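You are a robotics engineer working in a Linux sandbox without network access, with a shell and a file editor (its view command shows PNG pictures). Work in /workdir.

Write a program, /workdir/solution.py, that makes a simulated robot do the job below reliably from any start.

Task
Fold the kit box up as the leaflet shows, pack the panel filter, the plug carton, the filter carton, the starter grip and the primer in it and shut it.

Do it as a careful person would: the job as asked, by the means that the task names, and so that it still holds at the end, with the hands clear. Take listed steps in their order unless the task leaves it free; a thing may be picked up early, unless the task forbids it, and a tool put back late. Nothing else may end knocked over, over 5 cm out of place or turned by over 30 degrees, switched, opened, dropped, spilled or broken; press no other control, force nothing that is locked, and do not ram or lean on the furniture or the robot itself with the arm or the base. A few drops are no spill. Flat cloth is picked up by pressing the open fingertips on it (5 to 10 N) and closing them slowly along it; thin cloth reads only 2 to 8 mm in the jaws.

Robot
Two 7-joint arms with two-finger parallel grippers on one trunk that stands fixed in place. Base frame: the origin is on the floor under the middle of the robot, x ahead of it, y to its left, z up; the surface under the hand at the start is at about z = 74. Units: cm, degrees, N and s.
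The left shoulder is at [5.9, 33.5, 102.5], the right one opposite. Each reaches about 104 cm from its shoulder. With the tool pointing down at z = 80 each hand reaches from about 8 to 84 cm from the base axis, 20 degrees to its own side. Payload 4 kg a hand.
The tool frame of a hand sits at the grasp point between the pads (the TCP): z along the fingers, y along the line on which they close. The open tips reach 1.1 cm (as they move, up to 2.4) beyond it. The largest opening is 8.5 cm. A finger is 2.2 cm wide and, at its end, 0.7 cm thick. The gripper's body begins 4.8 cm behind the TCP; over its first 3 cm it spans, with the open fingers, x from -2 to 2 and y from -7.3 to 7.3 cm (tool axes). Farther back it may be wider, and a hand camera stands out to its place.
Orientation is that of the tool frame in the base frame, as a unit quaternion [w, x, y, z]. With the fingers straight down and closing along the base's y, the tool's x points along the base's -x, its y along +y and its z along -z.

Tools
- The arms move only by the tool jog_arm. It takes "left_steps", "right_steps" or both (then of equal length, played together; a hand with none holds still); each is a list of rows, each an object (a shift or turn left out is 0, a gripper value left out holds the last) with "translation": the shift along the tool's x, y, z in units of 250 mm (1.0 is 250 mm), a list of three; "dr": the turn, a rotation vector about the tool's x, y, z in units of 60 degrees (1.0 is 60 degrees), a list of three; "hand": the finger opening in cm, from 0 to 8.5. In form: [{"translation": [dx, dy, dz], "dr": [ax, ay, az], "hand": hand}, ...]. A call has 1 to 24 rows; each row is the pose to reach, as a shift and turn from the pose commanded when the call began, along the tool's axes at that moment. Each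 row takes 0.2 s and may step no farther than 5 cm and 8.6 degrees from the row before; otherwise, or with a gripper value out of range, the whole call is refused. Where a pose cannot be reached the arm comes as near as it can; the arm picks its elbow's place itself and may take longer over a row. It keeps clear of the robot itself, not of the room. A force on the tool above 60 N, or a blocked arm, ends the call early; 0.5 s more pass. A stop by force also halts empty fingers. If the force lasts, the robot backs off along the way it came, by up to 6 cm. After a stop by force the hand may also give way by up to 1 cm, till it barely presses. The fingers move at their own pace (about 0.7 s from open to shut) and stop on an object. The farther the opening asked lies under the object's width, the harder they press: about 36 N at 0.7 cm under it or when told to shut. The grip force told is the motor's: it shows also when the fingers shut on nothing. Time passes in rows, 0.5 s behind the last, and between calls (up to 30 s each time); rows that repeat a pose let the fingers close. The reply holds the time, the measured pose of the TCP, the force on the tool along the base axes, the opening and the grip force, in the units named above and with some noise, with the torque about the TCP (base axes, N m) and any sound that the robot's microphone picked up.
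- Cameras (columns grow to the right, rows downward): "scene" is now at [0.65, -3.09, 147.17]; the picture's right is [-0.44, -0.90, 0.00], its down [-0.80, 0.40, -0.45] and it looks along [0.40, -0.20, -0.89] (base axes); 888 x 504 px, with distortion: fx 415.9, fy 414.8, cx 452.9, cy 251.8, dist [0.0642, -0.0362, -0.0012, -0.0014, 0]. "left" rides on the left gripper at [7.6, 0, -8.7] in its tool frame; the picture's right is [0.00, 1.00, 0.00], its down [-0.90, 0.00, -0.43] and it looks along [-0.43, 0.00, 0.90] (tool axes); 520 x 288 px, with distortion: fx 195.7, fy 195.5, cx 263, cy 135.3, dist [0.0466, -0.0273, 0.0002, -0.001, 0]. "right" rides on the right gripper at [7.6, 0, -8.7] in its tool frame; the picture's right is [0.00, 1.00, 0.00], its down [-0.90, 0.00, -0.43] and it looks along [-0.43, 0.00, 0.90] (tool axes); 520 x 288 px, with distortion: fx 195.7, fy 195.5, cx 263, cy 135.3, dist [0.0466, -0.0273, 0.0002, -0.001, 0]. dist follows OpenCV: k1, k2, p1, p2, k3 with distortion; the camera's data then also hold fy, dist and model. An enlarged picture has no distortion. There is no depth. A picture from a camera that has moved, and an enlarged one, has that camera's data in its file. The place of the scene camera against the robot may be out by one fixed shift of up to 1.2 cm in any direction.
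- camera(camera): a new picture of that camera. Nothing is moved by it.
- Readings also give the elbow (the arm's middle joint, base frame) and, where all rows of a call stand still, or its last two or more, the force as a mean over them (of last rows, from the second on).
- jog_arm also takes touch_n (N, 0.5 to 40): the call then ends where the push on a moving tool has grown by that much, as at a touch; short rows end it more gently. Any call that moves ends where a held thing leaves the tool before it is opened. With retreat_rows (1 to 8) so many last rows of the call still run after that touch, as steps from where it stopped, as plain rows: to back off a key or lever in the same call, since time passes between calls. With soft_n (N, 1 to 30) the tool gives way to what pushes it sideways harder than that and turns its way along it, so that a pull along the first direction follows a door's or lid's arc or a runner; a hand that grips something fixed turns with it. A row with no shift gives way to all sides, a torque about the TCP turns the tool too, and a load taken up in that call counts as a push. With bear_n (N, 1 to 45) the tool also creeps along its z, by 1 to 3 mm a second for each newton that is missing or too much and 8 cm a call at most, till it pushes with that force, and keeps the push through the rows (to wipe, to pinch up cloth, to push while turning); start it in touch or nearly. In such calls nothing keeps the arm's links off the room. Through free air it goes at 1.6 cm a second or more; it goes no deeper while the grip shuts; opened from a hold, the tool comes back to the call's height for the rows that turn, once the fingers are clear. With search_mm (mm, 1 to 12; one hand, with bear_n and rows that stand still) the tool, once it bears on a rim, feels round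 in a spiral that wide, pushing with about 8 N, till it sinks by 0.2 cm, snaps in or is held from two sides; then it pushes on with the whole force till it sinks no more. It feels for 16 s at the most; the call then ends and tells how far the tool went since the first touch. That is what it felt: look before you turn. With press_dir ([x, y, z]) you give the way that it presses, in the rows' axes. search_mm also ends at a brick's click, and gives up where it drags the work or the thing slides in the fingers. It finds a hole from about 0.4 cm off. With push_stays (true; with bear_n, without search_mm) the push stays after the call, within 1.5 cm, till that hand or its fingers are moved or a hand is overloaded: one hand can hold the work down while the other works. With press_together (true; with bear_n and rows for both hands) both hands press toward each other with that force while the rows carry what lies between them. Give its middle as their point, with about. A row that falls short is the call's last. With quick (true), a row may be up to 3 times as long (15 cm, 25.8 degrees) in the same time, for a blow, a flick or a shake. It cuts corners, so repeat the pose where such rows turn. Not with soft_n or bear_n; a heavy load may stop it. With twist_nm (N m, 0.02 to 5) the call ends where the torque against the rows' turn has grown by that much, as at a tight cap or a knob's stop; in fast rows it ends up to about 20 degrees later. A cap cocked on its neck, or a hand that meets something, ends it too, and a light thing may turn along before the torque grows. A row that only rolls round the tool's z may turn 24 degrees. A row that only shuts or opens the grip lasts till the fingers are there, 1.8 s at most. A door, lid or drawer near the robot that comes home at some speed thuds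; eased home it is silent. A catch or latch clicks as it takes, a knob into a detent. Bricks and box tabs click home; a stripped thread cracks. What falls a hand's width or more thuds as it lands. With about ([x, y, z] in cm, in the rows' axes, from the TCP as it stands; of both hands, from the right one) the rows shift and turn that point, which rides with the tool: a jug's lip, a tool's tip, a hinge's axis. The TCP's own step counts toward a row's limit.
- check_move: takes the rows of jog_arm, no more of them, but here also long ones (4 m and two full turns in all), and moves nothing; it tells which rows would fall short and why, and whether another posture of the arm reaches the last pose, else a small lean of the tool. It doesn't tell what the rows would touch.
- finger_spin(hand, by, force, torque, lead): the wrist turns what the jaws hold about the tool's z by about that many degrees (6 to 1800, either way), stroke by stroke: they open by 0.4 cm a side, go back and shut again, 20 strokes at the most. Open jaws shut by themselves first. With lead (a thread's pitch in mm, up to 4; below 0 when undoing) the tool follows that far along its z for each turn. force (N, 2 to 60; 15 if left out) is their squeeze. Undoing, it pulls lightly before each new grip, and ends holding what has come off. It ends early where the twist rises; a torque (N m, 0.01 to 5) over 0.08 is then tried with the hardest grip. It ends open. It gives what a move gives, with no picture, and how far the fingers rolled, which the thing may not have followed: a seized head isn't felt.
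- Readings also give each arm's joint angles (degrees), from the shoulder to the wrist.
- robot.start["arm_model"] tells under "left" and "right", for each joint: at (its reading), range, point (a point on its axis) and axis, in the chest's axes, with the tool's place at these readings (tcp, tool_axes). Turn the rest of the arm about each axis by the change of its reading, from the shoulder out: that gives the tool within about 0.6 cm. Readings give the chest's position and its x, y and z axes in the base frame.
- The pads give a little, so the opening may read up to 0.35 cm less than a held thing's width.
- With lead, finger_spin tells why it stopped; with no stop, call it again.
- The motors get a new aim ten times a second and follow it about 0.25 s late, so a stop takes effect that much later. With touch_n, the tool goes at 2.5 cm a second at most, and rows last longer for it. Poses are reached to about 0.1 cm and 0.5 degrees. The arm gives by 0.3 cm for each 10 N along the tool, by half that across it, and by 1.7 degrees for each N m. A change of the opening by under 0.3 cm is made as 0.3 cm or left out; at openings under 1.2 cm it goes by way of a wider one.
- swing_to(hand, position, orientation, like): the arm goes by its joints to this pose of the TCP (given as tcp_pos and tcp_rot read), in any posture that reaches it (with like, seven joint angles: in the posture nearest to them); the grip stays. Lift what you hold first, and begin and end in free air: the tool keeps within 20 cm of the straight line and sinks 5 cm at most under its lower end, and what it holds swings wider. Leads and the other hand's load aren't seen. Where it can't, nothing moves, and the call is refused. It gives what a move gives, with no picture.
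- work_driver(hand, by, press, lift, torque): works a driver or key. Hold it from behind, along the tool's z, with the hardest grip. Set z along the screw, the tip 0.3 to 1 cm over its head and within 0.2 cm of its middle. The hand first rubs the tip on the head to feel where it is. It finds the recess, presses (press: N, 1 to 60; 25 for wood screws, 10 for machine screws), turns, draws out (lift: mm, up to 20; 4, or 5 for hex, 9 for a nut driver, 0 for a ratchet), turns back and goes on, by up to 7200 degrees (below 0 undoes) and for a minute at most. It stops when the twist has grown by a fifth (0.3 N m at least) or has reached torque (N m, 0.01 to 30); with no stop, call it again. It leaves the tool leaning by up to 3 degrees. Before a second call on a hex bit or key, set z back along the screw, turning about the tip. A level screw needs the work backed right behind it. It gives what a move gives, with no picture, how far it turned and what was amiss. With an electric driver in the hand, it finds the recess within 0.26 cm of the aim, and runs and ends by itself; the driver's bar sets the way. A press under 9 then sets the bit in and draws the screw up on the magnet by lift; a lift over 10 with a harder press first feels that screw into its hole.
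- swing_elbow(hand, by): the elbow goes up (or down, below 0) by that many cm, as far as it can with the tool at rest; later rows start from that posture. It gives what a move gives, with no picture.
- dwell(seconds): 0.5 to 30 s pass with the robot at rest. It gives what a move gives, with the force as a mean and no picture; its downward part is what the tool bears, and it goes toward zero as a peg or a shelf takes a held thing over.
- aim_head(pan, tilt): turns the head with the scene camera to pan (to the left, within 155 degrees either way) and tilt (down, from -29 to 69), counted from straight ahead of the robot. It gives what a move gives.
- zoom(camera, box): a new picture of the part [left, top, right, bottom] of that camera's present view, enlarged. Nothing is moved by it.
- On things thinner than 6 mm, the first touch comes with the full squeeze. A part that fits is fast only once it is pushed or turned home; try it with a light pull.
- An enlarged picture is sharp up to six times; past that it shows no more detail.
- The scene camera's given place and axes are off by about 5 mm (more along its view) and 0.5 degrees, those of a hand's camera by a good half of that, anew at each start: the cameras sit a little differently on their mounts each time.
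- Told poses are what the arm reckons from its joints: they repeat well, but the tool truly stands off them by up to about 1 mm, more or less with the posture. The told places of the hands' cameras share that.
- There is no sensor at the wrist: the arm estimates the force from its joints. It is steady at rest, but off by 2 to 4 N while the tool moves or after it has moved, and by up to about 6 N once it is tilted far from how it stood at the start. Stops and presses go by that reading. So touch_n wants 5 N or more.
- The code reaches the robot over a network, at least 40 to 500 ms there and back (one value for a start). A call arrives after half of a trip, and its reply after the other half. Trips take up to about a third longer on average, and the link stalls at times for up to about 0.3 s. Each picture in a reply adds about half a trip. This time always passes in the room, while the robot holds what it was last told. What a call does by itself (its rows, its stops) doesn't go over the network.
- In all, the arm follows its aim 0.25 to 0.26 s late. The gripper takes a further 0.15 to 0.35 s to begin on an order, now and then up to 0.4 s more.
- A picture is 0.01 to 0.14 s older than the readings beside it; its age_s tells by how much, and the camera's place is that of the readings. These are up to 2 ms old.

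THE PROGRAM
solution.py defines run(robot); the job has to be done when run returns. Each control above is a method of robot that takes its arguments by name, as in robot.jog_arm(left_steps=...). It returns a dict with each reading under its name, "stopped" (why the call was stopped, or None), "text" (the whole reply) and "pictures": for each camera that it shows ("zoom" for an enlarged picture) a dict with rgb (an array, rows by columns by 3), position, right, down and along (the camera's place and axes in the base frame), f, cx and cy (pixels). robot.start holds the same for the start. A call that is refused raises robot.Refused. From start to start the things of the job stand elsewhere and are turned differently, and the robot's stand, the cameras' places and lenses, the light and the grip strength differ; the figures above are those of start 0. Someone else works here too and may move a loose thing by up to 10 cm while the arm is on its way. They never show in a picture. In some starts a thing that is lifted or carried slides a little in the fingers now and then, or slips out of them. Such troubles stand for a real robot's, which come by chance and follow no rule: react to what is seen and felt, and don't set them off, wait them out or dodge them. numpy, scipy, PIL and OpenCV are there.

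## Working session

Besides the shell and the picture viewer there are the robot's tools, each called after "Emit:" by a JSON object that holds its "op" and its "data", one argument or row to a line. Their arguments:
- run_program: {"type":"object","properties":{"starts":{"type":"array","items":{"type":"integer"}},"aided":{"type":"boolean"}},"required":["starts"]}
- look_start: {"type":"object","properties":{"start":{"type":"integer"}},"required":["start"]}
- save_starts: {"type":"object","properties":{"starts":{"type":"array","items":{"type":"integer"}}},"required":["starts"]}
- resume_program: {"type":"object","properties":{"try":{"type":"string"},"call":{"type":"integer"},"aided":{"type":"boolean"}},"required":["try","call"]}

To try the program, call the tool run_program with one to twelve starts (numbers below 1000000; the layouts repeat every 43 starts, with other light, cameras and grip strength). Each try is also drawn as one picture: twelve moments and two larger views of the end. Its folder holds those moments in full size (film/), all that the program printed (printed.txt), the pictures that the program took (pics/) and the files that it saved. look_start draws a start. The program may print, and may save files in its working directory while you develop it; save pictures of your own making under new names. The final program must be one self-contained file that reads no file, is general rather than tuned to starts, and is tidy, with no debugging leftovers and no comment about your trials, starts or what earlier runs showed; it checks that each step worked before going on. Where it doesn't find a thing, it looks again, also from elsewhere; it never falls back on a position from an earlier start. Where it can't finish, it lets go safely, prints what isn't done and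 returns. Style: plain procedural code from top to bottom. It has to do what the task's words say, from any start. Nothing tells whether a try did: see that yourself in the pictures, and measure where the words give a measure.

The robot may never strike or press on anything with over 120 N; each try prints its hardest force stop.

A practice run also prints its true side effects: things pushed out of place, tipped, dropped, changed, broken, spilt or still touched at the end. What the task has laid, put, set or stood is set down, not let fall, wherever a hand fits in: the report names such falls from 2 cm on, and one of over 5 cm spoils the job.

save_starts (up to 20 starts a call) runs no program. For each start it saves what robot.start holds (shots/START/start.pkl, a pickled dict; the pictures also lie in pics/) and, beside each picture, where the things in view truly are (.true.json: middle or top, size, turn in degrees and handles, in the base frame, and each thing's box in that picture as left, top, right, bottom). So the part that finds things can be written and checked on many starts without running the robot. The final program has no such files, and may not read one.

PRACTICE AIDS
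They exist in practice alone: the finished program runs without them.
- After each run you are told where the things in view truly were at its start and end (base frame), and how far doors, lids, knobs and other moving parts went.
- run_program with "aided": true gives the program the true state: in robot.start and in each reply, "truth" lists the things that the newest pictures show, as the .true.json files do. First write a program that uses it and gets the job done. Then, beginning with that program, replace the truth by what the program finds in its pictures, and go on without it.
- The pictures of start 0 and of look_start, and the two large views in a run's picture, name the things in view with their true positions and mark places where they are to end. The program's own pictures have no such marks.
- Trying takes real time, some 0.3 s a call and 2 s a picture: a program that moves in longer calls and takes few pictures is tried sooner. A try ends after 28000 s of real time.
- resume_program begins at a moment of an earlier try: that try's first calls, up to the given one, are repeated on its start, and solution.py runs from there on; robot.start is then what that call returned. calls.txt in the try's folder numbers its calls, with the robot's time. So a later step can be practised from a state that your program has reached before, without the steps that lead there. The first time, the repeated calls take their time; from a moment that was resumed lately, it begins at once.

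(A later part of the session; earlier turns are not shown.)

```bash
    if short > 1.4:
        raise RuntimeError('the %s rests on something' % name)
    grip(hand, min(8.5, opening(hand) + 0.7), hold=2)
    known['carried'] = None
    known['parts'][name] = place
    move(hand, [raised(pose, 3), raised(pose, 7), (raised(pose, 11), 8.5)], step=1.5, hold=3)


def free_place(name, near, taken):
    """The nearest place on the bare table that leaves room round a part."""
    things = cKDTree(np.vstack([taken, box_points()[:, :2], known['leaflet'][:, :2]]
                               + [part_points(other)[:, :2] for other in known['parts'] if other != name]))
    places = np.array([(x, y) for x in np.arange(max(known['edge'] + 8, 34), 66, 2) for y in np.arange(-44, 45, 2)])
    costs = np.linalg.norm(places - near[:2], axis=1) + 10 * np.maximum(0, 9 - things.query(places)[0])
    costs += [100 * (floor_under([*place, 0]) > 0) for place in places]
    return np.append(places[costs.argmin()], near[2])


def set_aside(name, taken=np.zeros((0, 2))):
    place = free_place(name, known['parts'][name], taken)
    hand, held = pick(name, lengthwise=True)
    put(hand, name, held, place)
    spot_parts(hand, [name])
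    park(hand, where=beside_table)


def slot_of(name):
    x, y, direction = SLOTS[name]
    return np.append(carry(on_table(known['box']), [x, y, 0])[:2], known['box'][2] + direction)


def well_packed(name):
    """Whether a part lies near its slot and clear of where the wings and the flap go in."""
    x, y, _ = carry(np.linalg.inv(on_table(known['box'])), part_points(name)).T
    near = np.linalg.norm(known['parts'][name][:2] - slot_of(name)[:2]) < 1.2
    return near and np.abs(x).max() < 8.4 and -5.5 < y.min() and y.max() < 5.7


def pack(name):
    if name not in known['parts']:
        look_for_parts([name])
    hand, held = pick(name)
    locate_box()
    put(hand, name, held, slot_of(name))
    if name not in spot_parts(hand, [name]):
        del known['parts'][name]
    park(hand)
    if name not in known['parts'] or not well_packed(name):
        raise RuntimeError('the %s does not lie in its place' % name)
    known['packed'].append(name)
E
cat > dev/f6_job.py <<'E'


# ---------------------------------------------------------------- making room for the work

def survey():
    """Find the blank, the parts, the leaflet and the table's edge, and true the cameras up on the blank."""
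    move_both({hand: [(pose, 8.5) for pose in flight(hand, beside_table(hand), 22)] for hand in SIDE}, step=4.5)
    note(known['robot'].aim_head(pan=0, tilt=55))
    overview = look('scene')
    known['scene size'] = overview['light'].shape[::-1]
    known['box'] = search_box(overview, {}, np.arange(-180, 180, 4))
    known['leaflet'] = find_leaflet(overview)
    pictures = [look_closer(box_points(4))]
    x, y = np.clip(known['box'][:2], [44, -3], [53, 12])
    for side in (5, 185):
        move_both({hand: flight(hand, frame([x, y - 13 * SIDE[hand], TABLE + 23], headed(hand, side)), 21)
                   for hand in SIDE}, step=4.5, hold=2)
        pictures += [look(hand) for hand in SIDE]
    calibrate(pictures, known['box'])
    overview = prepared(overview, 'scene')
    known['leaflet'], known['edge'] = find_leaflet(overview), find_table_edge(overview)
    look_for_parts(PARTS)


def between(start, goal, t):
    return np.asarray(start) + t * (np.asarray(goal) - start)


def choose_place(stage):
    """The place for the box that suits a stage of the work best, and the parts that are in the way to it."""
    here = known['box']
    grid = np.zeros((400, 400), np.uint8)
    frames = panel_frames(here, known['folds'])
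    shapes = [carry(np.linalg.inv(on_table(here)) @ frames[name], at_height(panel[3], 0))[:, :2] for name, panel in PANELS.items()]
    shapes += [np.array([(s * x0, y0), (s * x1, y0), (s * x1, y1), (s * x0, y1)]) for x0, x1, y0, y1 in stage['spots'] for s in (-1, 1)]
    for shape in shapes:
        cv2.fillPoly(grid, [np.round(shape * 4 + 200).astype(np.int32)], 1)
    room = cv2.distanceTransform(1 - grid, cv2.DIST_L2, 5) / 4
    loose = [name for name in known['parts'] if name not in known['packed']]
    points = [part_points(name)[::3] for name in loose]
    owners = np.repeat(loose, [len(p) for p in points])
    points = np.vstack(points + [np.zeros((0, 3))])
    leaflet = cKDTree(known['leaflet'])
    balls = np.array([(s * x, y, z, r) for x, y, z, r in stage['balls'] for s in (-1, 1)])

    def in_the_way(place):
        near = np.zeros(len(points), bool)
        for t in (0.25, 0.5, 0.75, 1):
            cells = np.clip(np.round(carry(np.linalg.inv(on_table(between(here, place, t))), points)[:, :2] * 4 + 200), 0, 399)
            near |= room[cells[:, 1].astype(int), cells[:, 0].astype(int)] < (0.6 if t == 1 else 0.3)
        return sorted(set(owners[near]))

    def drawbacks(place):
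        pose = on_table(place)
        too_far = max(pick_one(np.linalg.norm(carry(pose, [s * x, y, z]) - shoulder(hand)) for hand, s in SIDE.items())
                      for (x, y, z), pick_one in stage['wrists']) - 72
        y, from_edge, from_robot = stage['front']
        too_near = max(known['edge'] + from_edge - carry(pose, [(-9.7, y, 0), (9.7, y, 0)])[:, 0].min(),
                       from_robot - carry(pose, [0, y, 0])[0])
        on_leaflet = (balls[:, 3] - leaflet.query(carry(pose, balls[:, :3]))[0]).max()
        return (5 * max(0, too_far) + 5 * max(0, too_near) + 3 * max(0, on_leaflet)
                + 0.6 * max(0, abs(place[2] + 90) - 10) + 0.5 * max(0, abs(place[1] - 5) - 9)
                + 0.1 * np.linalg.norm((place - here) * [1, 1, 0.3]) + 1.5 * (place is not here))

    places = [here] + [np.array([x, y, yaw]) for x in np.arange(40, 57.0) for y in range(-8, 19, 2) for yaw in range(-105, -74, 5)]
    ranked = sorted(((drawbacks(place), place) for place in places), key=lambda pair: pair[0])[:400]
    place = min(ranked, key=lambda pair: pair[0] + 4 * len(in_the_way(pair[1])))[1]
    taken = np.argwhere(grid[::4, ::4])[:, ::-1] - 50.0
    return place, in_the_way(place), np.vstack([carry(on_table(between(here, place, t)), at_height(taken, 0))[:, :2] for t in (0, 0.5, 1)])


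def slide_box(goal):
    """Press two fingertips on the box's floor and slide it along the table."""
    hand = 'left' if known['leaflet'][:, 1].mean() < 0 else 'right'
    travel(hand, tip([0, 0, 9], lean(), 6), 6)
    locate_box()
    start = known['box']
    move(hand, [tip([0, 0, z], lean(), 6) for z in (9, 3)])
    lower(hand, tip([0, 0, 0.7], lean(), 6))
    move(hand, [tip([0, 0, -0.4], lean(), 6, place) for place in (start, goal)], step=1, turn=3, hold=1)
    known['box'] = goal
    move(hand, [tip([0, 0, 1], lean(), 6)], step=0.5)
    park(hand)
    locate_box()


def make_room(stage):
    """Bring the box to where the arms can do this stage, after setting aside the parts that are in the way."""
    for _ in range(6):
        look_for_parts([name for name in PARTS if name not in known['packed']])
        locate_box()
        place, in_the_way, taken = choose_place(STAGES[stage])
        if in_the_way:
            set_aside(in_the_way[0], taken)
        elif place is known['box']:
            return
        else:
            slide_box(place)
            if np.linalg.norm((known['box'] - place) * [1, 1, 0.3]) < 1:
                return
    raise RuntimeError('the box does not get to a place with room to work')


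# ---------------------------------------------------------------- folding

def hold(hand, y, against=(0, 0), depth=1.6):
    """Pin the card to the table with closed fingers, leaning aside and braced against a push from one side."""
    s = SIDE[hand]
    axes = lean(-32 * s, 0, (s, 0, 0))
    point = np.array([2.5 * s, y, 0.88])
    travel(hand, tip(point + [0, 0, 9], axes), 0)
    locate_box()
    move(hand, [tip(point + [0, 0, z], axes) for z in (9, 0.6)], hold=2)
    idle = force(hand)
    for share in (0.5, 1, 1):
        move(hand, [tip(point - [0, 0, share * depth], axes)], step=0.6, hold=2)
        push = force(hand) - idle
        point[:2] += (push[:2] + 4 * share * np.array(against)) / 14
    known['holding'][hand] = y
    if not 10 < push[2] < 45:
        raise RuntimeError('the %s hand does not bear on the card as it should' % hand)


def bend(hand, name, along, length, top, push):
    """Fold a panel up to the angle top with the back of a finger, from where it stands, and let it spring back."""
    _, point, direction, _ = PANELS[name]
    outward = np.array([-direction[1], direction[0], 0.0])
    origin = np.array([*point, 0.0]) + along * np.abs([*direction, 0])
    axes = lean(camera=(0, 1, 0) if outward[0] else (SIDE[hand], 0, 0))
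    now = known['folds'].get(name, 0)

    def at(out, up):
        return tip(origin + outward * (out + 0.65) + [0, 0, up], axes)

    out, up = length * cos(now) + (0.55 if now < 8 else 1.0), max(0.8 * length * sin(now), 0) - 0.15
    travel(hand, at(out, 7), 0)
    move(hand, [at(out, up + 3.2)])
    lower(hand, at(out, up + 1.1))
    move(hand, [at(out, up + 1.1)], hold=1)
    origin -= np.clip(fingertip(hand) - (origin + outward * (out + 0.65) + [0, 0, up + 1.1]), -0.3, 0.3)
    move(hand, [at(out, up)], step=0.6, hold=2)
    idle = force(hand) @ outward
    rising = [at(length * cos(a) - (push if a <= 40 else 1.0), length * sin(a) - np.interp(a, [40, 80], [0.15, 0.4]))
              for a in [*range(0, min(top, 61), 10), *([70, top] if top < 95 else [])] if a >= now - 5]
    if now < 8:
        move(hand, rising[:5], step=0.4, hold=2)
        if force(hand) @ outward - idle < 2:
            move(hand, [at(length + 1, 4), at(length + 1, 7)])
            return
        rising = rising[5:]
    radius = 0.78 * length
    over = [at(radius * cos(a) + 0.15 * sin(a), 0.15 + radius * sin(a) - 0.15 * cos(a))
            for a in ([*range(90, top, 15), top] if top >= 95 else [])]
    move(hand, rising + [at(0.1 * length, 0.8 * length)] * bool(over) + over, step=0.5, hold=2)
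    away = 1.5 if over else 2.8
    move(hand, over[::-1] + [at(1.5, 0.85 * length), at(away, 0.85 * length), at(away, 7)], step=1.2)
    known['folds'][name] = 0.6 * (min(top, 160) - 13)


def fold_up(hand, name, along, length, top, least):
    """Fold a panel over until it stays at the least angle by itself."""
    for attempt in range(5):
        if measure_fold(name, 0, 110) >= least:
            return
        if attempt < 4:
            bend(hand, name, along, length, top, 1.0 + 0.15 * attempt + 0.2 * (length < 4.5))
            if name.endswith('side') and known['folds'][name] > 60:
                known['folds'].update({f'{hand} {end} ear': -33 for end in ('front', 'back')})
            park(hand)
    raise RuntimeError('the %s does not stay up' % name)


def fold_sides():
    make_room('walls')
    for hand in ('right', 'left'):
        if known['folds'].get(hand + ' side', 0) < 72:
            hold(OTHER[hand], 0, against=(SIDE[hand], 0))
            fold_up(hand, hand + ' side', 0, 4.9, 168, 72)
            park(OTHER[hand])


def sweep_ear(hand, end):
    """Push an ear round the side's end, then open the fingers astride the side and sweep the ear flat against it."""
    s, e = SIDE[hand], 1 if end == 'back' else -1

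    def at(out, beyond, tilt, z=1.0, width=0.0):
        return tip([s * (9.65 + out), e * (6.82 + beyond), z], rot([0, 1, 0], s * tilt) @ lean(), width), width

    def behind_ear(angle):
        gap = 1.25 * abs(cos(angle)) + 1.1 * abs(sin(angle)) + 0.15
        return at(0.2 - 3.9 * sin(angle) + gap * cos(angle), 3.9 * cos(angle) + gap * sin(angle),
                  np.interp(angle, [30, 90], [22, 0]))

    travel(hand, at(3.6, 0.3, 22, 8)[0], 0)
    move(hand, [at(3.6, 0.3, 22)])
    move(hand, [behind_ear(angle) for angle in range(-30, 61, 15)], step=1)
    move(hand, [at(-0.3, 3.3, 0, width=3)], step=0.7, hold=3)
    move(hand, [at(-0.3, -3.2, 0, width=3)], step=1, hold=1)
    move(hand, [at(-0.3, 3.3, 0, width=3), at(-0.3, 3.6, 0, 8, 3)], step=1.5)
    known['folds'][f'{hand} {end} ear'] = 82


def fold_ears():
    for hand in ('left', 'right'):
        hold(OTHER[hand], 0)
        for attempt in range(4):
            picture = locate_box()
            for end in ('front', 'back'):
                name = f'{hand} {end} ear'
                known['folds'][name] = fold_angle(picture, name, np.arange(-45, 110, 2))
            undone = [end for end in ('front', 'back') if known['folds'][f'{hand} {end} ear'] < 68]
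            if not undone:
                break
            if attempt == 3:
                raise RuntimeError('the %s ears do not stay in' % hand)
            for end in undone:
                sweep_ear(hand, end)
            park(hand)
        park(OTHER[hand])


def lift_front_wall(hand):
    """Pinch the standing inner wall and raise the front wall by it, so that a finger will get under it."""
    def at(angle, width):
        fold = np.array([-7.17 - 4.92 * cos(angle) - 0.64 * cos(angle + 3), 0.15 + 4.92 * sin(angle) + 0.64 * sin(angle + 3)])
        y, z = fold + 2.2 * np.array([sin(angle / 2), cos(angle / 2)])
        return tip([0, y, z], lean(0, -angle / 2, (SIDE[hand], 0, 0))), width

    start = at(0, 0)[0]
    travel(hand, raised(start, 6), 4.5)
    move(hand, [start])
    grip(hand, 0)
    move(hand, [at(angle, 0) for angle in range(5, 56, 10)], step=0.6, hold=1)
    move(hand, [at(angle, 0) for angle in range(45, 24, -10)], step=0.8)
    grip(hand, 4.5, hold=0)
    move(hand, [known['aims'][hand] @ frame([0, 0, -6])])
    known['folds']['front wall'] = 25


def roll_front_wall(hand):
    """Stand the front wall up with one finger and roll the inner wall over the ears with the other."""
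    def at(y, z, tilt, width=8.5):
        axes = lean(0, tilt, (SIDE[hand], 0, 0))
        return tip(np.array([0, y, z]) + axes[:, 1] * np.sign(axes[1, 1]) * width / 2, axes, width), width

    travel(hand, at(-14, 7, 30)[0], 8.5, hold=2)
    move(hand, [at(-13.5, 1, 30)], hold=1)
    move(hand, [at(-11.6, 1, 30), at(-10.9, 2, 32), at(-10.1, 2.9, 34), at(-9.1, 3.8, 36), at(-7.1, 4.5, 38)], step=0.5, hold=1)
    move(hand, [at(-7.1, 4.5, 38, width) for width in np.linspace(8.5, 3.5, 13)], hold=3)
    move(hand, [at(-7.4, 3.9, 30, 3.5), at(-7.4, 3, 18, 3.5)], step=0.4, turn=4, hold=1)
    move(hand, [at(-7.4, 2.6, 4, 3.5)], step=0.4, turn=4, hold=1)
    move(hand, [at(-7.35, 2.3, 0, width) for width in (3.1, 2.7, 2.3, 1.9)], step=0.4, hold=3)
    move(hand, [at(-7.35, 2.2, 0, width) for width in (1.5, 0.9)], step=0.4, hold=4)


def press_tabs_home(hand):
    """Press on the top of the rolled wall, harder by steps, until both tabs have clicked."""
    s = SIDE[hand]
    axes = lean(-32 * s, 0, (s, 0, 0))
    move(hand, [tip(point, axes) for point in ([2.5 * s, 3, 3], [3 * s, 2, 9], [6 * s, -6.9, 8.5], [6 * s, -6.9, 6.8])], hold=2)
    idle = force(hand)
    for y, z in ((-6.8, 5.6), (-6.6, 4.9), (-6.5, 4.5), (-6.5, 4.2), (-6.4, 3.9), (-6.4, 3.7), (-6.4, 3.5)):
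        move(hand, [tip([6 * s, y, z], axes)], step=0.3, hold=3)
        if known['clicks'] >= 2 or np.linalg.norm(force(hand) - idle) > 47:
            break
    move(hand, [tip([6 * s, -6.7, 6.8], axes)], step=0.6)


def fold_front_wall():
    hand = 'left' if carry(on_table(locate_box() and known['box']), [0, -26, 0])[1] > 0 else 'right'
    hold(OTHER[hand], 3, against=(0, -1), depth=1.8)
    if measure_fold('front wall', 0, 80) < 14:
        known['folds']['front wall'] = 0
        fold_up(hand, 'inner wall', 0, 4.72, 162, 62)
        lift_front_wall(hand)
        park(hand)
        if measure_fold('front wall', 0, 80) < 14:
            raise RuntimeError('the front wall does not stay off the table')
    known['clicks'] = 0
    roll_front_wall(hand)
    press_tabs_home(OTHER[hand])
    grip(hand, 3.5)
    known['folds'].update({'front wall': 90, 'wall top': 90, 'inner wall': 90, 'left side': 89, 'right side': 89,
                           'left front ear': 90, 'right front ear': 90})
    park(*SIDE)
    if known['clicks'] < 2 or measure_fold('front wall', 0, 90) < 70:
        known['folds'].update({'front wall': 45, 'wall top': 20, 'inner wall': 75, 'left side': 80, 'right side': 80})
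        raise RuntimeError('the tabs have not clicked home')
    known['folds']['front wall'] = 90


def tip_tray(hand):
    """Fold the back wall: with the lid pinned down, tip the tray up over that crease and let it spring back."""
    axes = lean(camera=(SIDE[hand], 0, 0))
    now = known['folds'].get('back wall', 0)

    def at(radius, angle):
        return tip([2 * SIDE[hand], 6.5 - radius * cos(angle), 0.1 + radius * sin(angle)], axes)

    arc = [at(np.interp(angle, [0, 40], [13.85, 13.6]), angle) for angle in np.arange(now, 96, 5)]
    travel(hand, raised(at(15.5, now), 7), 0)
    move(hand, [raised(at(15.5, now), 3.2)])
    lower(hand, raised(at(15.5, now), 0.2))
    move(hand, arc, step=0.8, hold=2)
    move(hand, arc[::-1][:14] + [at(16, 30)], step=1.2)
    known['folds'].update({'back wall': 36, 'tipped': True})


def lower_tray(hand):
    """Press the tipped tray down flat, which raises the lid."""
    def at(angle):
        return tip([3 * SIDE[hand], 7.15 - 14 * cos(angle) + 5.1 * sin(angle), 0.15 + 14 * sin(angle) + 5.1 * cos(angle)], lean())

    start = known['folds']['back wall'] + 6
    travel(hand, raised(at(start), 4), 0)
    move(hand, [at(angle) for angle in np.linspace(start, 0, 9)], step=1, hold=2)
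    move(hand, [raised(at(0), 5)])
    known['folds']['tipped'] = False
    park(hand)


def flap_hand():
    """The hand that reaches the far end of the lid more easily."""
    far_end = carry(on_table(known['box']), [0, 30, 0])
    return min(SIDE, key=lambda hand: np.linalg.norm(far_end - shoulder(hand)))


def fold_back_wall():
    if not known['folds'].get('tipped'):
        make_room('lid')
    holder = flap_hand()
    hold(holder, 20, against=(0, -1))
    for _ in range(3):
        tip_tray(OTHER[holder])
        park(OTHER[holder])
        if measure_fold('back wall', 0, 70) >= 28:
            return
    raise RuntimeError('the back wall does not stay folded')


def fold_wings_and_flap():
    last = flap_hand()
    for hand in (OTHER[last], last):
        if OTHER[hand] not in known['holding']:
            hold(OTHER[hand], 20, against=(SIDE[hand], 0))
        if hand in known['holding']:
            park(hand)
        fold_up(hand, hand + ' wing', 20, 4.12, 175, 86)
    fold_up(last, 'flap', 4 * SIDE[last], 4.14, 86, 32)
    park(OTHER[last])


def set_tray_down():
    locate_box()
    lower_tray(OTHER[flap_hand()])
    if measure_fold('back wall', 0, 70) < 20:
        raise RuntimeError('the tray does not stay down')
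    make_room('shutting')


# ---------------------------------------------------------------- shutting

def on_lid(wall, lid, out):
    """(Y, Z) on the lid's outer face, this far out from its crease, at these angles of the back wall and the lid."""
    return (np.array([7.15, 0.15]) + 4.9 * np.array([cos(wall), sin(wall)])
            + out * np.array([cos(wall + lid), sin(wall + lid)]) + 0.15 * np.array([sin(wall + lid), -cos(wall + lid)]))


def on_flap(lid, flap):
    """(Y, Z) on the flap's outer face, a little beyond its middle, with the back wall upright."""
    slope = 90 + lid + flap
    crease_line = on_lid(90, lid, 13.26) - 0.15 * np.array([sin(90 + lid), -cos(90 + lid)])
    return crease_line + 2.3 * np.array([cos(slope), sin(slope)]) + 0.15 * np.array([sin(slope), -cos(slope)])


def shut_lid():
    """One hand swings the lid over while the other steadies the tray; then they tuck the flap in and press the lid home."""
    pusher = flap_hand()
    tucker, s = OTHER[pusher], SIDE[pusher]
    park(*SIDE)
    locate_box()

    def steadying(z):
        return tip([-6.5 * s, -7, z], lean(45 * s, 24, (-s, 0, 0)))

    def pushing(point, x=0.0):
        return tip([x * s, point[0] + 1.1, point[1]], lean(-25 * s))

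    def swinging(angle):
        if angle <= 90:
            return pushing(on_lid(angle, 0, 13.26) - [0, 2])
        return pushing(on_lid(90, angle - 90, np.interp(angle, [115, 145], [11, 8.5])) + [0, 0.25])

    def tucking(lid, flap, dy=0.0, dz=0.0):
        y, z = on_flap(lid, flap)
        return tip([-4 * s, y - 1.1 + dy, z + 0.15 + dz], lean(15 * s))

    def bracing(y, z):
        return tip([0, y, z], lean(), 7), 7

    travel(tucker, steadying(10), 0)
    locate_box()
    move(tucker, [steadying(10), steadying(6.8)], hold=1)
    move(tucker, [steadying(4.9)], step=0.5, hold=2)
    lid_points = carry(np.linalg.inv(on_table(known['box'])), box_points())
    back, top = lid_points[:, 1].max() + 2, lid_points[:, 2].max()
    first = known['folds']['back wall'] + known['folds'].get('lid', 0) - 6
    travel(pusher, pushing([min(back, 20), top + 2], 18), 0)
    move(pusher, [pushing([back, top + 2], 6), pushing([back, on_lid(first, 0, 13.26)[1] - 1.5]), swinging(first)])
    move(pusher, [swinging(angle) for angle in [*np.arange(first, 90, 6), 90, *range(95, 141, 5), 146]], step=1.2, hold=2)
    known['folds'].update({'back wall': 90, 'lid': 56, 'left back ear': 90, 'right back ear': 90})
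    move(tucker, [steadying(6.5)], step=0.5)
    move(tucker, [steadying(6.5) @ frame([0, 0, -9])])
    move(pusher, [swinging(150)], step=1, hold=2)
    known['folds']['lid'] = 58
    locate_box()
    travel(tucker, tip([-14 * s, -9, 16], lean(15 * s)), height=13)
    move(tucker, [tucking(60, 46, dz=3)])
    move(tucker, [tucking(60, 46), tucking(62, 52)], step=0.6, hold=1)
    move(pusher, [raised(known['aims'][pusher], 5), bracing(9.5, 14), bracing(9.5, 2.5)])
    move(pusher, [bracing(8.4, 2.5)], step=0.5, hold=1)
    for lid, flap in ((63, 75), (64, 90), (66, 102), (66, 115), (70, 114), (74, 112), (78, 110)):
        move(tucker, [tucking(lid, flap)], step=0.4, hold=2)
    move(tucker, [tucking(78, 110, dz=-1.1)], step=0.4, hold=2)
    move(pusher, [bracing(9.5, 2.5), bracing(9.5, 9), (pushing([4.9, 11], 3), 0), pushing(on_lid(90, 78, 7.5) + [0, 2.25], 3)])
    move(pusher, [pushing(on_lid(90, 79, 7.5) + [0, 0.15], 3)], step=0.4, hold=1)
    move(tucker, [tucking(78, 110, dz=0.1), tucking(78, 110, -2.2, 0.2)], step=0.4, hold=1)
    move(pusher, [pushing(on_lid(90, 90, 7.5) - [0, 0.15], 3)], step=0.4, hold=3)
    move(pusher, [raised(known['aims'][pusher], 2.5)], step=0.4)
    known['folds'].update({'lid': 90, 'flap': 90, 'left wing': 90, 'right wing': 90})
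    park(*SIDE)
    if measure_fold('lid', 0, 94) < 84:
        raise RuntimeError('the lid does not stay shut')


# ---------------------------------------------------------------- the job

def let_go():
    """Set down what is carried, ease off whatever is pressed or pinched, and take both hands clear."""
    known['aims'] = {hand: measured(hand) for hand in SIDE}
    if known['carried']:
        hand, name, held = known['carried']
        known['carried'] = None
        if in_hand(hand, name, held):
            put(hand, name, held, free_place(name, np.append(measured(hand)[:2, 3], 0), np.zeros((0, 2))))
    for hand in SIDE:
        if 0.15 < opening(hand) < 3 and known['reading'][hand + '_finger_force'] > 10:
            grip(hand, opening(hand) + 1.5)
    for hand in sorted(SIDE, key=lambda hand: hand in known['holding']):
        park(hand, where=beside_table)


STEPS = [('find the blank and the parts', survey), ('fold the sides up', fold_sides), ('fold the ears in', fold_ears),
         ('roll the front wall in', fold_front_wall), ('fold the back wall', fold_back_wall),
         ('fold the wings and the flap', fold_wings_and_flap), ('set the tray down', set_tray_down),
         *((f'pack the {name}', partial(pack, name)) for name in SLOTS), ('shut the lid', shut_lid)]


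def begin(robot):
    known.update(robot=robot, reading=robot.start, clicks=0, mounts={camera: np.zeros(6) for camera in ('scene', *SIDE)},
                 greys={}, views={}, folds={}, parts={}, packed=[], holding={}, carried=None,
                 leaflet=np.array([[200.0, 0, TABLE]]))
    known['aims'] = {hand: measured(hand) for hand in SIDE}


def work_through(steps):
    for number, (what, step) in enumerate(steps):
        for _ in range(4):
            try:
                step()
                break
            except (RuntimeError, known['robot'].Refused) as trouble:
                print(f'Trouble on the way to {what}: {trouble}.')
                try:
                    let_go()
                except (RuntimeError, known['robot'].Refused) as trouble:
                    print(f'Trouble letting go: {trouble}.')
        else:
            print('Not done: ' + '; '.join(what for what, _ in steps[number:]) + '.')
            return
    print('The kit box is folded, packed and shut.')


def run(robot):
    begin(robot)
    work_through(STEPS)
E
sed -i 's/^import cv2$/from functools import partial\n\nimport cv2/' dev/f1_head.py
cat > dev/dbg.py <<'E'


# ================= development harness (not part of the final program)
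import pickle, copy, time, base64, sys
RESUME = None
STOP = None
TRIES = 4
DBG = {'n': 0, 'snaps': {}, 'truth': {}, 'fresh': {}, 'k': 0, 'log': open('log.txt', 'w')}
def dlog(*a): print(DBG['n'], *a, file=DBG['log'], flush=True)
def r1(v, d=1): return np.round(np.asarray(v, float), d).tolist()
def short(n): return ''.join(w[0] for w in n.split())
def snap(): return copy.deepcopy({k: v for k, v in known.items() if k not in ('robot', 'reading')})
class Proxy:
    def __init__(s, robot): s.r = robot; s.start = robot.start; s.Refused = robot.Refused
    def __getattr__(s, k):
        def f(**kw):
            DBG['snaps'][DBG['n']] = pickle.dumps({a: b for a, b in snap().items() if a != 'leaflet'}); DBG['n'] += 1
            r = getattr(s.r, k)(**kw)
            if r.get('pictures'):
                DBG['fresh'] = {t['name']: t for t in r.get('truth') or []}; DBG['truth'].update(DBG['fresh'])
            ex = [l for l in r['text'].split('\n') if l.startswith(('stopped', 'heard')) or 'out of reach' in l]
            if ex: dlog('  TXT', ' / '.join(ex)[:260])
            if k == 'jog_arm' and 'box' in known:
                known['reading'] = r; st = [f.name for f in __import__('traceback').extract_stack()]
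                who = [x for x in st if x not in ('f', 'move', 'move_both', 'w', '<module>')][-2:]
                dlog('   .', '/'.join(who), *[f"{h[0]}{r1(fingertip(h))} F{r1(force(h), 0)} w{r[h + '_grip_width']}/{r[h + '_finger_force']:.0f}" for h in SIDE if h + '_steps' in kw or h in known['holding']])
            return r
        return f
def tfolds(): return {n[8:].replace('left lid wing', 'left wing').replace('right lid wing', 'right wing').replace('lid flap', 'flap'): t['now'] for n, t in DBG['fresh'].items() if 'now' in t}
def keep(tag, picture, **more):
    DBG['k'] += 1; name = f"v{DBG['n']:03d}_{DBG['k']}_{tag}"
    raw = {k: v for k, v in picture.items() if k not in ('rgb', 'warmth', 'green', 'light', 'card', 'hidden')}
    pickle.dump(dict(picture=raw, png=cv2.imencode('.png', picture['rgb'])[1], known={a: b for a, b in snap().items() if a != 'leaflet'},
                     reading={k: v for k, v in known['reading'].items() if k.startswith(('left_', 'right_'))}, truth=DBG['fresh'], **more), open(name + '.pkl', 'wb'))
def wrap(name, after):
    g = globals()[name]
    def w(*a, **k):
        r = g(*a, **k); after(r, *a, **k); return r
    globals()[name] = w
def _loc(pic):
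    b = DBG['fresh'].get('kit box'); o = f"LOC {r1(known['box'])}"
    if b:
        c = carry(panel_frames(known['box'], known['folds'])['floor'], [0, 0, .15])
        o += f" err{r1(c - b['centre'])} yaw{known['box'][2] - b['yaw']:.1f} | " + ' '.join(f"{short(n)}={a:.0f}" for n, a in tfolds().items() if abs(a) > 1.5)
    dlog(o)
wrap('locate_box', _loc)
wrap('fit_box', lambda r, p, place, folds: (keep('fit', p, place=place), dlog(f'   fit {r[1]:.2f}') if r[1] < 0.8 else 0))
wrap('fold_angle', lambda r, p, n, angles: (dlog(f"ANG {n} {r} true {tfolds().get(n)}"), keep('ang', p, name=n, angles=angles)))
def _part(r, p, n, z=0):
    t = DBG['fresh'].get(n)
    if r is None:
        if t and p['camera'] == 'scene': dlog('PART', n, 'missed in scene'); keep('part', p, name=n)
    elif t:
        e = np.linalg.norm(r[:2] - t['centre'][:2]); a = 0 if n == 'primer' else (r[2] - t['yaw'] + 90) % 180 - 90
        if e > 0.25 or abs(a) > 2.5: dlog(f"PART {n} {p['camera']} z{z} err {e:.2f} {a:.1f} tilt {t['tilt']}"); keep('part', p, name=n)
wrap('find_part', _part)
wrap('choose_place', lambda r, st: dlog('PLACE', r1(known['box']), '->', r1(r[0]), [str(x) for x in r[1]], 'edge', known['edge']))
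wrap('plan_grasp', lambda r, n, l=False: dlog('GRASP', n, r and (r[0], r1(r[1][:3, 3]), round(heading(r[0], r[1][:3, :3])), r1(r[1][:3, 2], 2), r[2], r[3])))
wrap('in_hand', lambda r, h, n, held: dlog('HELD', n, r, *(lambda t: [r1(carry(np.linalg.inv(measured(h)), t['centre']) - carry(held, [0, 0, PARTS[n][2] / 2])), t['tilt']] if t else [])(DBG['fresh'].get(n))))
wrap('well_packed', lambda r, n: dlog('PACKED', n, r, r1(in_box(known['parts'][n]))))
wrap('calibrate', lambda r, p, pl: dlog('CAL', {c: r1(v, 2) for c, v in known['mounts'].items()}))
_print = print
def print(*a, **k):
    if 'file' not in k: _print(DBG['n'], *a); dlog('PRINT', *a)
    else: _print(*a, **k)
def run(robot):
    p = Proxy(robot); begin(p); first = 0
    def step_of(i, what, step):
        def s():
            DBG['tries'] = DBG.get('tries', {}); DBG['tries'][i] = DBG['tries'].get(i, 0) + 1
            if DBG['tries'][i] > TRIES: raise SystemExit
            dlog('=== STEP', i, what, f"t={known['reading'].get('t', 0):.0f}"); known['step'] = i; step()
        return what, s
    try:
        if RESUME:
            if 'left_tcp_pos' not in robot.start: known['reading'] = robot.dwell(seconds=0.5); DBG['n'] += 1
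            known.update(RESUME['known']); DBG['n'] += RESUME['n']; first = RESUME['step']
        if 'custom' in globals(): custom()
        else: work_through([step_of(i, *s) for i, s in enumerate(STEPS)][first:STOP])
    except SystemExit: print('stopped by harness')
    finally:
        DBG['snaps'][DBG['n']] = pickle.dumps({a: b for a, b in snap().items() if a != 'leaflet'})
        pickle.dump({'snaps': DBG['snaps'], 'leaflet': known['leaflet']}, open('states.pkl', 'wb')); print(f"end t={known['reading'].get('t', 0):.0f}")
E
cat > mk <<'E'
#!/usr/bin/env python3
# ./mk final | ./mk [from=RUN_START:CALL:STEP] [stop=N] [tries=N] [with=dev/x.py]
import sys,pickle,glob,base64,py_compile
o=dict(a.split('=') if '=' in a else (a,1) for a in sys.argv[1:])
s=''.join(open(f).read() for f in sorted(glob.glob('/workdir/dev/f[0-9]_*.py')))
if 'final' not in o:
    d=open('/workdir/dev/dbg.py').read()
    if 'from' in o:
        r,n,k=o['from'].split(':'); st=pickle.load(open(glob.glob(f'/workdir/runs/{r}/**/states.pkl',recursive=True)[0],'rb'))
        kn=pickle.loads(st['snaps'][int(n)]); kn['leaflet']=st['leaflet']
        d=d.replace('RESUME = None',f"RESUME={{'n':{n},'step':{k},'known':pickle.loads(base64.b64decode({base64.b64encode(pickle.dumps(kn))!r}))}}")
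    if 'stop' in o: d=d.replace('STOP = None',f"STOP = {o['stop']}")
    if 'tries' in o: d=d.replace('TRIES = 4',f"TRIES = {o['tries']}")
    s+=d+(open(o['with']).read() if 'with' in o else '')
open('/workdir/solution.py','w').write(s); py_compile.compile('/workdir/solution.py',doraise=True)
E
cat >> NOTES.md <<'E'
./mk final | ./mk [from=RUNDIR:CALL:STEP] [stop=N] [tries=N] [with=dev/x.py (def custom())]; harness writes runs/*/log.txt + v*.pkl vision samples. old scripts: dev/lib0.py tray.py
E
python - <<'E'
import pickle;T=pickle.load(open('/workdir/runs/037_start3/log.pkl','rb'))['truth'];print(list(T))
E
./mk tries=1
```

```text
['kit box', 'panel filter', 'kit box inside', 'plug carton', 'filter carton', 'starter grip', 'primer', 'kit box left front ear', 'kit box right back ear', 'kit box right side', 'kit box right lid wing', 'kit box left side', 'kit box back wall', 'kit box right front ear', 'kit box inner wall', 'kit box wall top']
```

```bash
cd /workdir; ls; wc -l dev/f*.py solution.py; cat mk
```

```text
__pycache__
dev
mk
pics
runs
shots
solution.py
start0
tmp
   171 dev/f1_head.py
   257 dev/f2_vis.py
   111 dev/f3_parts.py
   158 dev/f4_move.py
   243 dev/f5_pack.py
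   486 dev/f6_job.py
  1509 solution.py
  2935 total
#!/usr/bin/env python3
# ./mk final | ./mk [from=RUN_START:CALL:STEP] [stop=N] [tries=N] [with=dev/x.py]
import sys,pickle,glob,base64,py_compile
o=dict(a.split('=') if '=' in a else (a,1) for a in sys.argv[1:])
s=''.join(open(f).read() for f in sorted(glob.glob('/workdir/dev/f[0-9]_*.py')))
if 'final' not in o:
    d=open('/workdir/dev/dbg.py').read()
    if 'from' in o:
        r,n,k=o['from'].split(':'); st=pickle.load(open(glob.glob(f'/workdir/runs/{r}/**/states.pkl',recursive=True)[0],'rb'))
        kn=pickle.loads(st['snaps'][int(n)]); kn['leaflet']=st['leaflet']
        d=d.replace('RESUME = None',f"RESUME={{'n':{n},'step':{k},'known':pickle.loads(base64.b64decode({base64.b64encode(pickle.dumps(kn))!r}))}}")
    if 'stop' in o: d=d.replace('STOP = None',f"STOP = {o['stop']}")
    if 'tries' in o: d=d.replace('TRIES = 4',f"TRIES = {o['tries']}")
    s+=d+(open(o['with']).read() if 'with' in o else '')
open('/workdir/solution.py','w').write(s); py_compile.compile('/workdir/solution.py',doraise=True)
```

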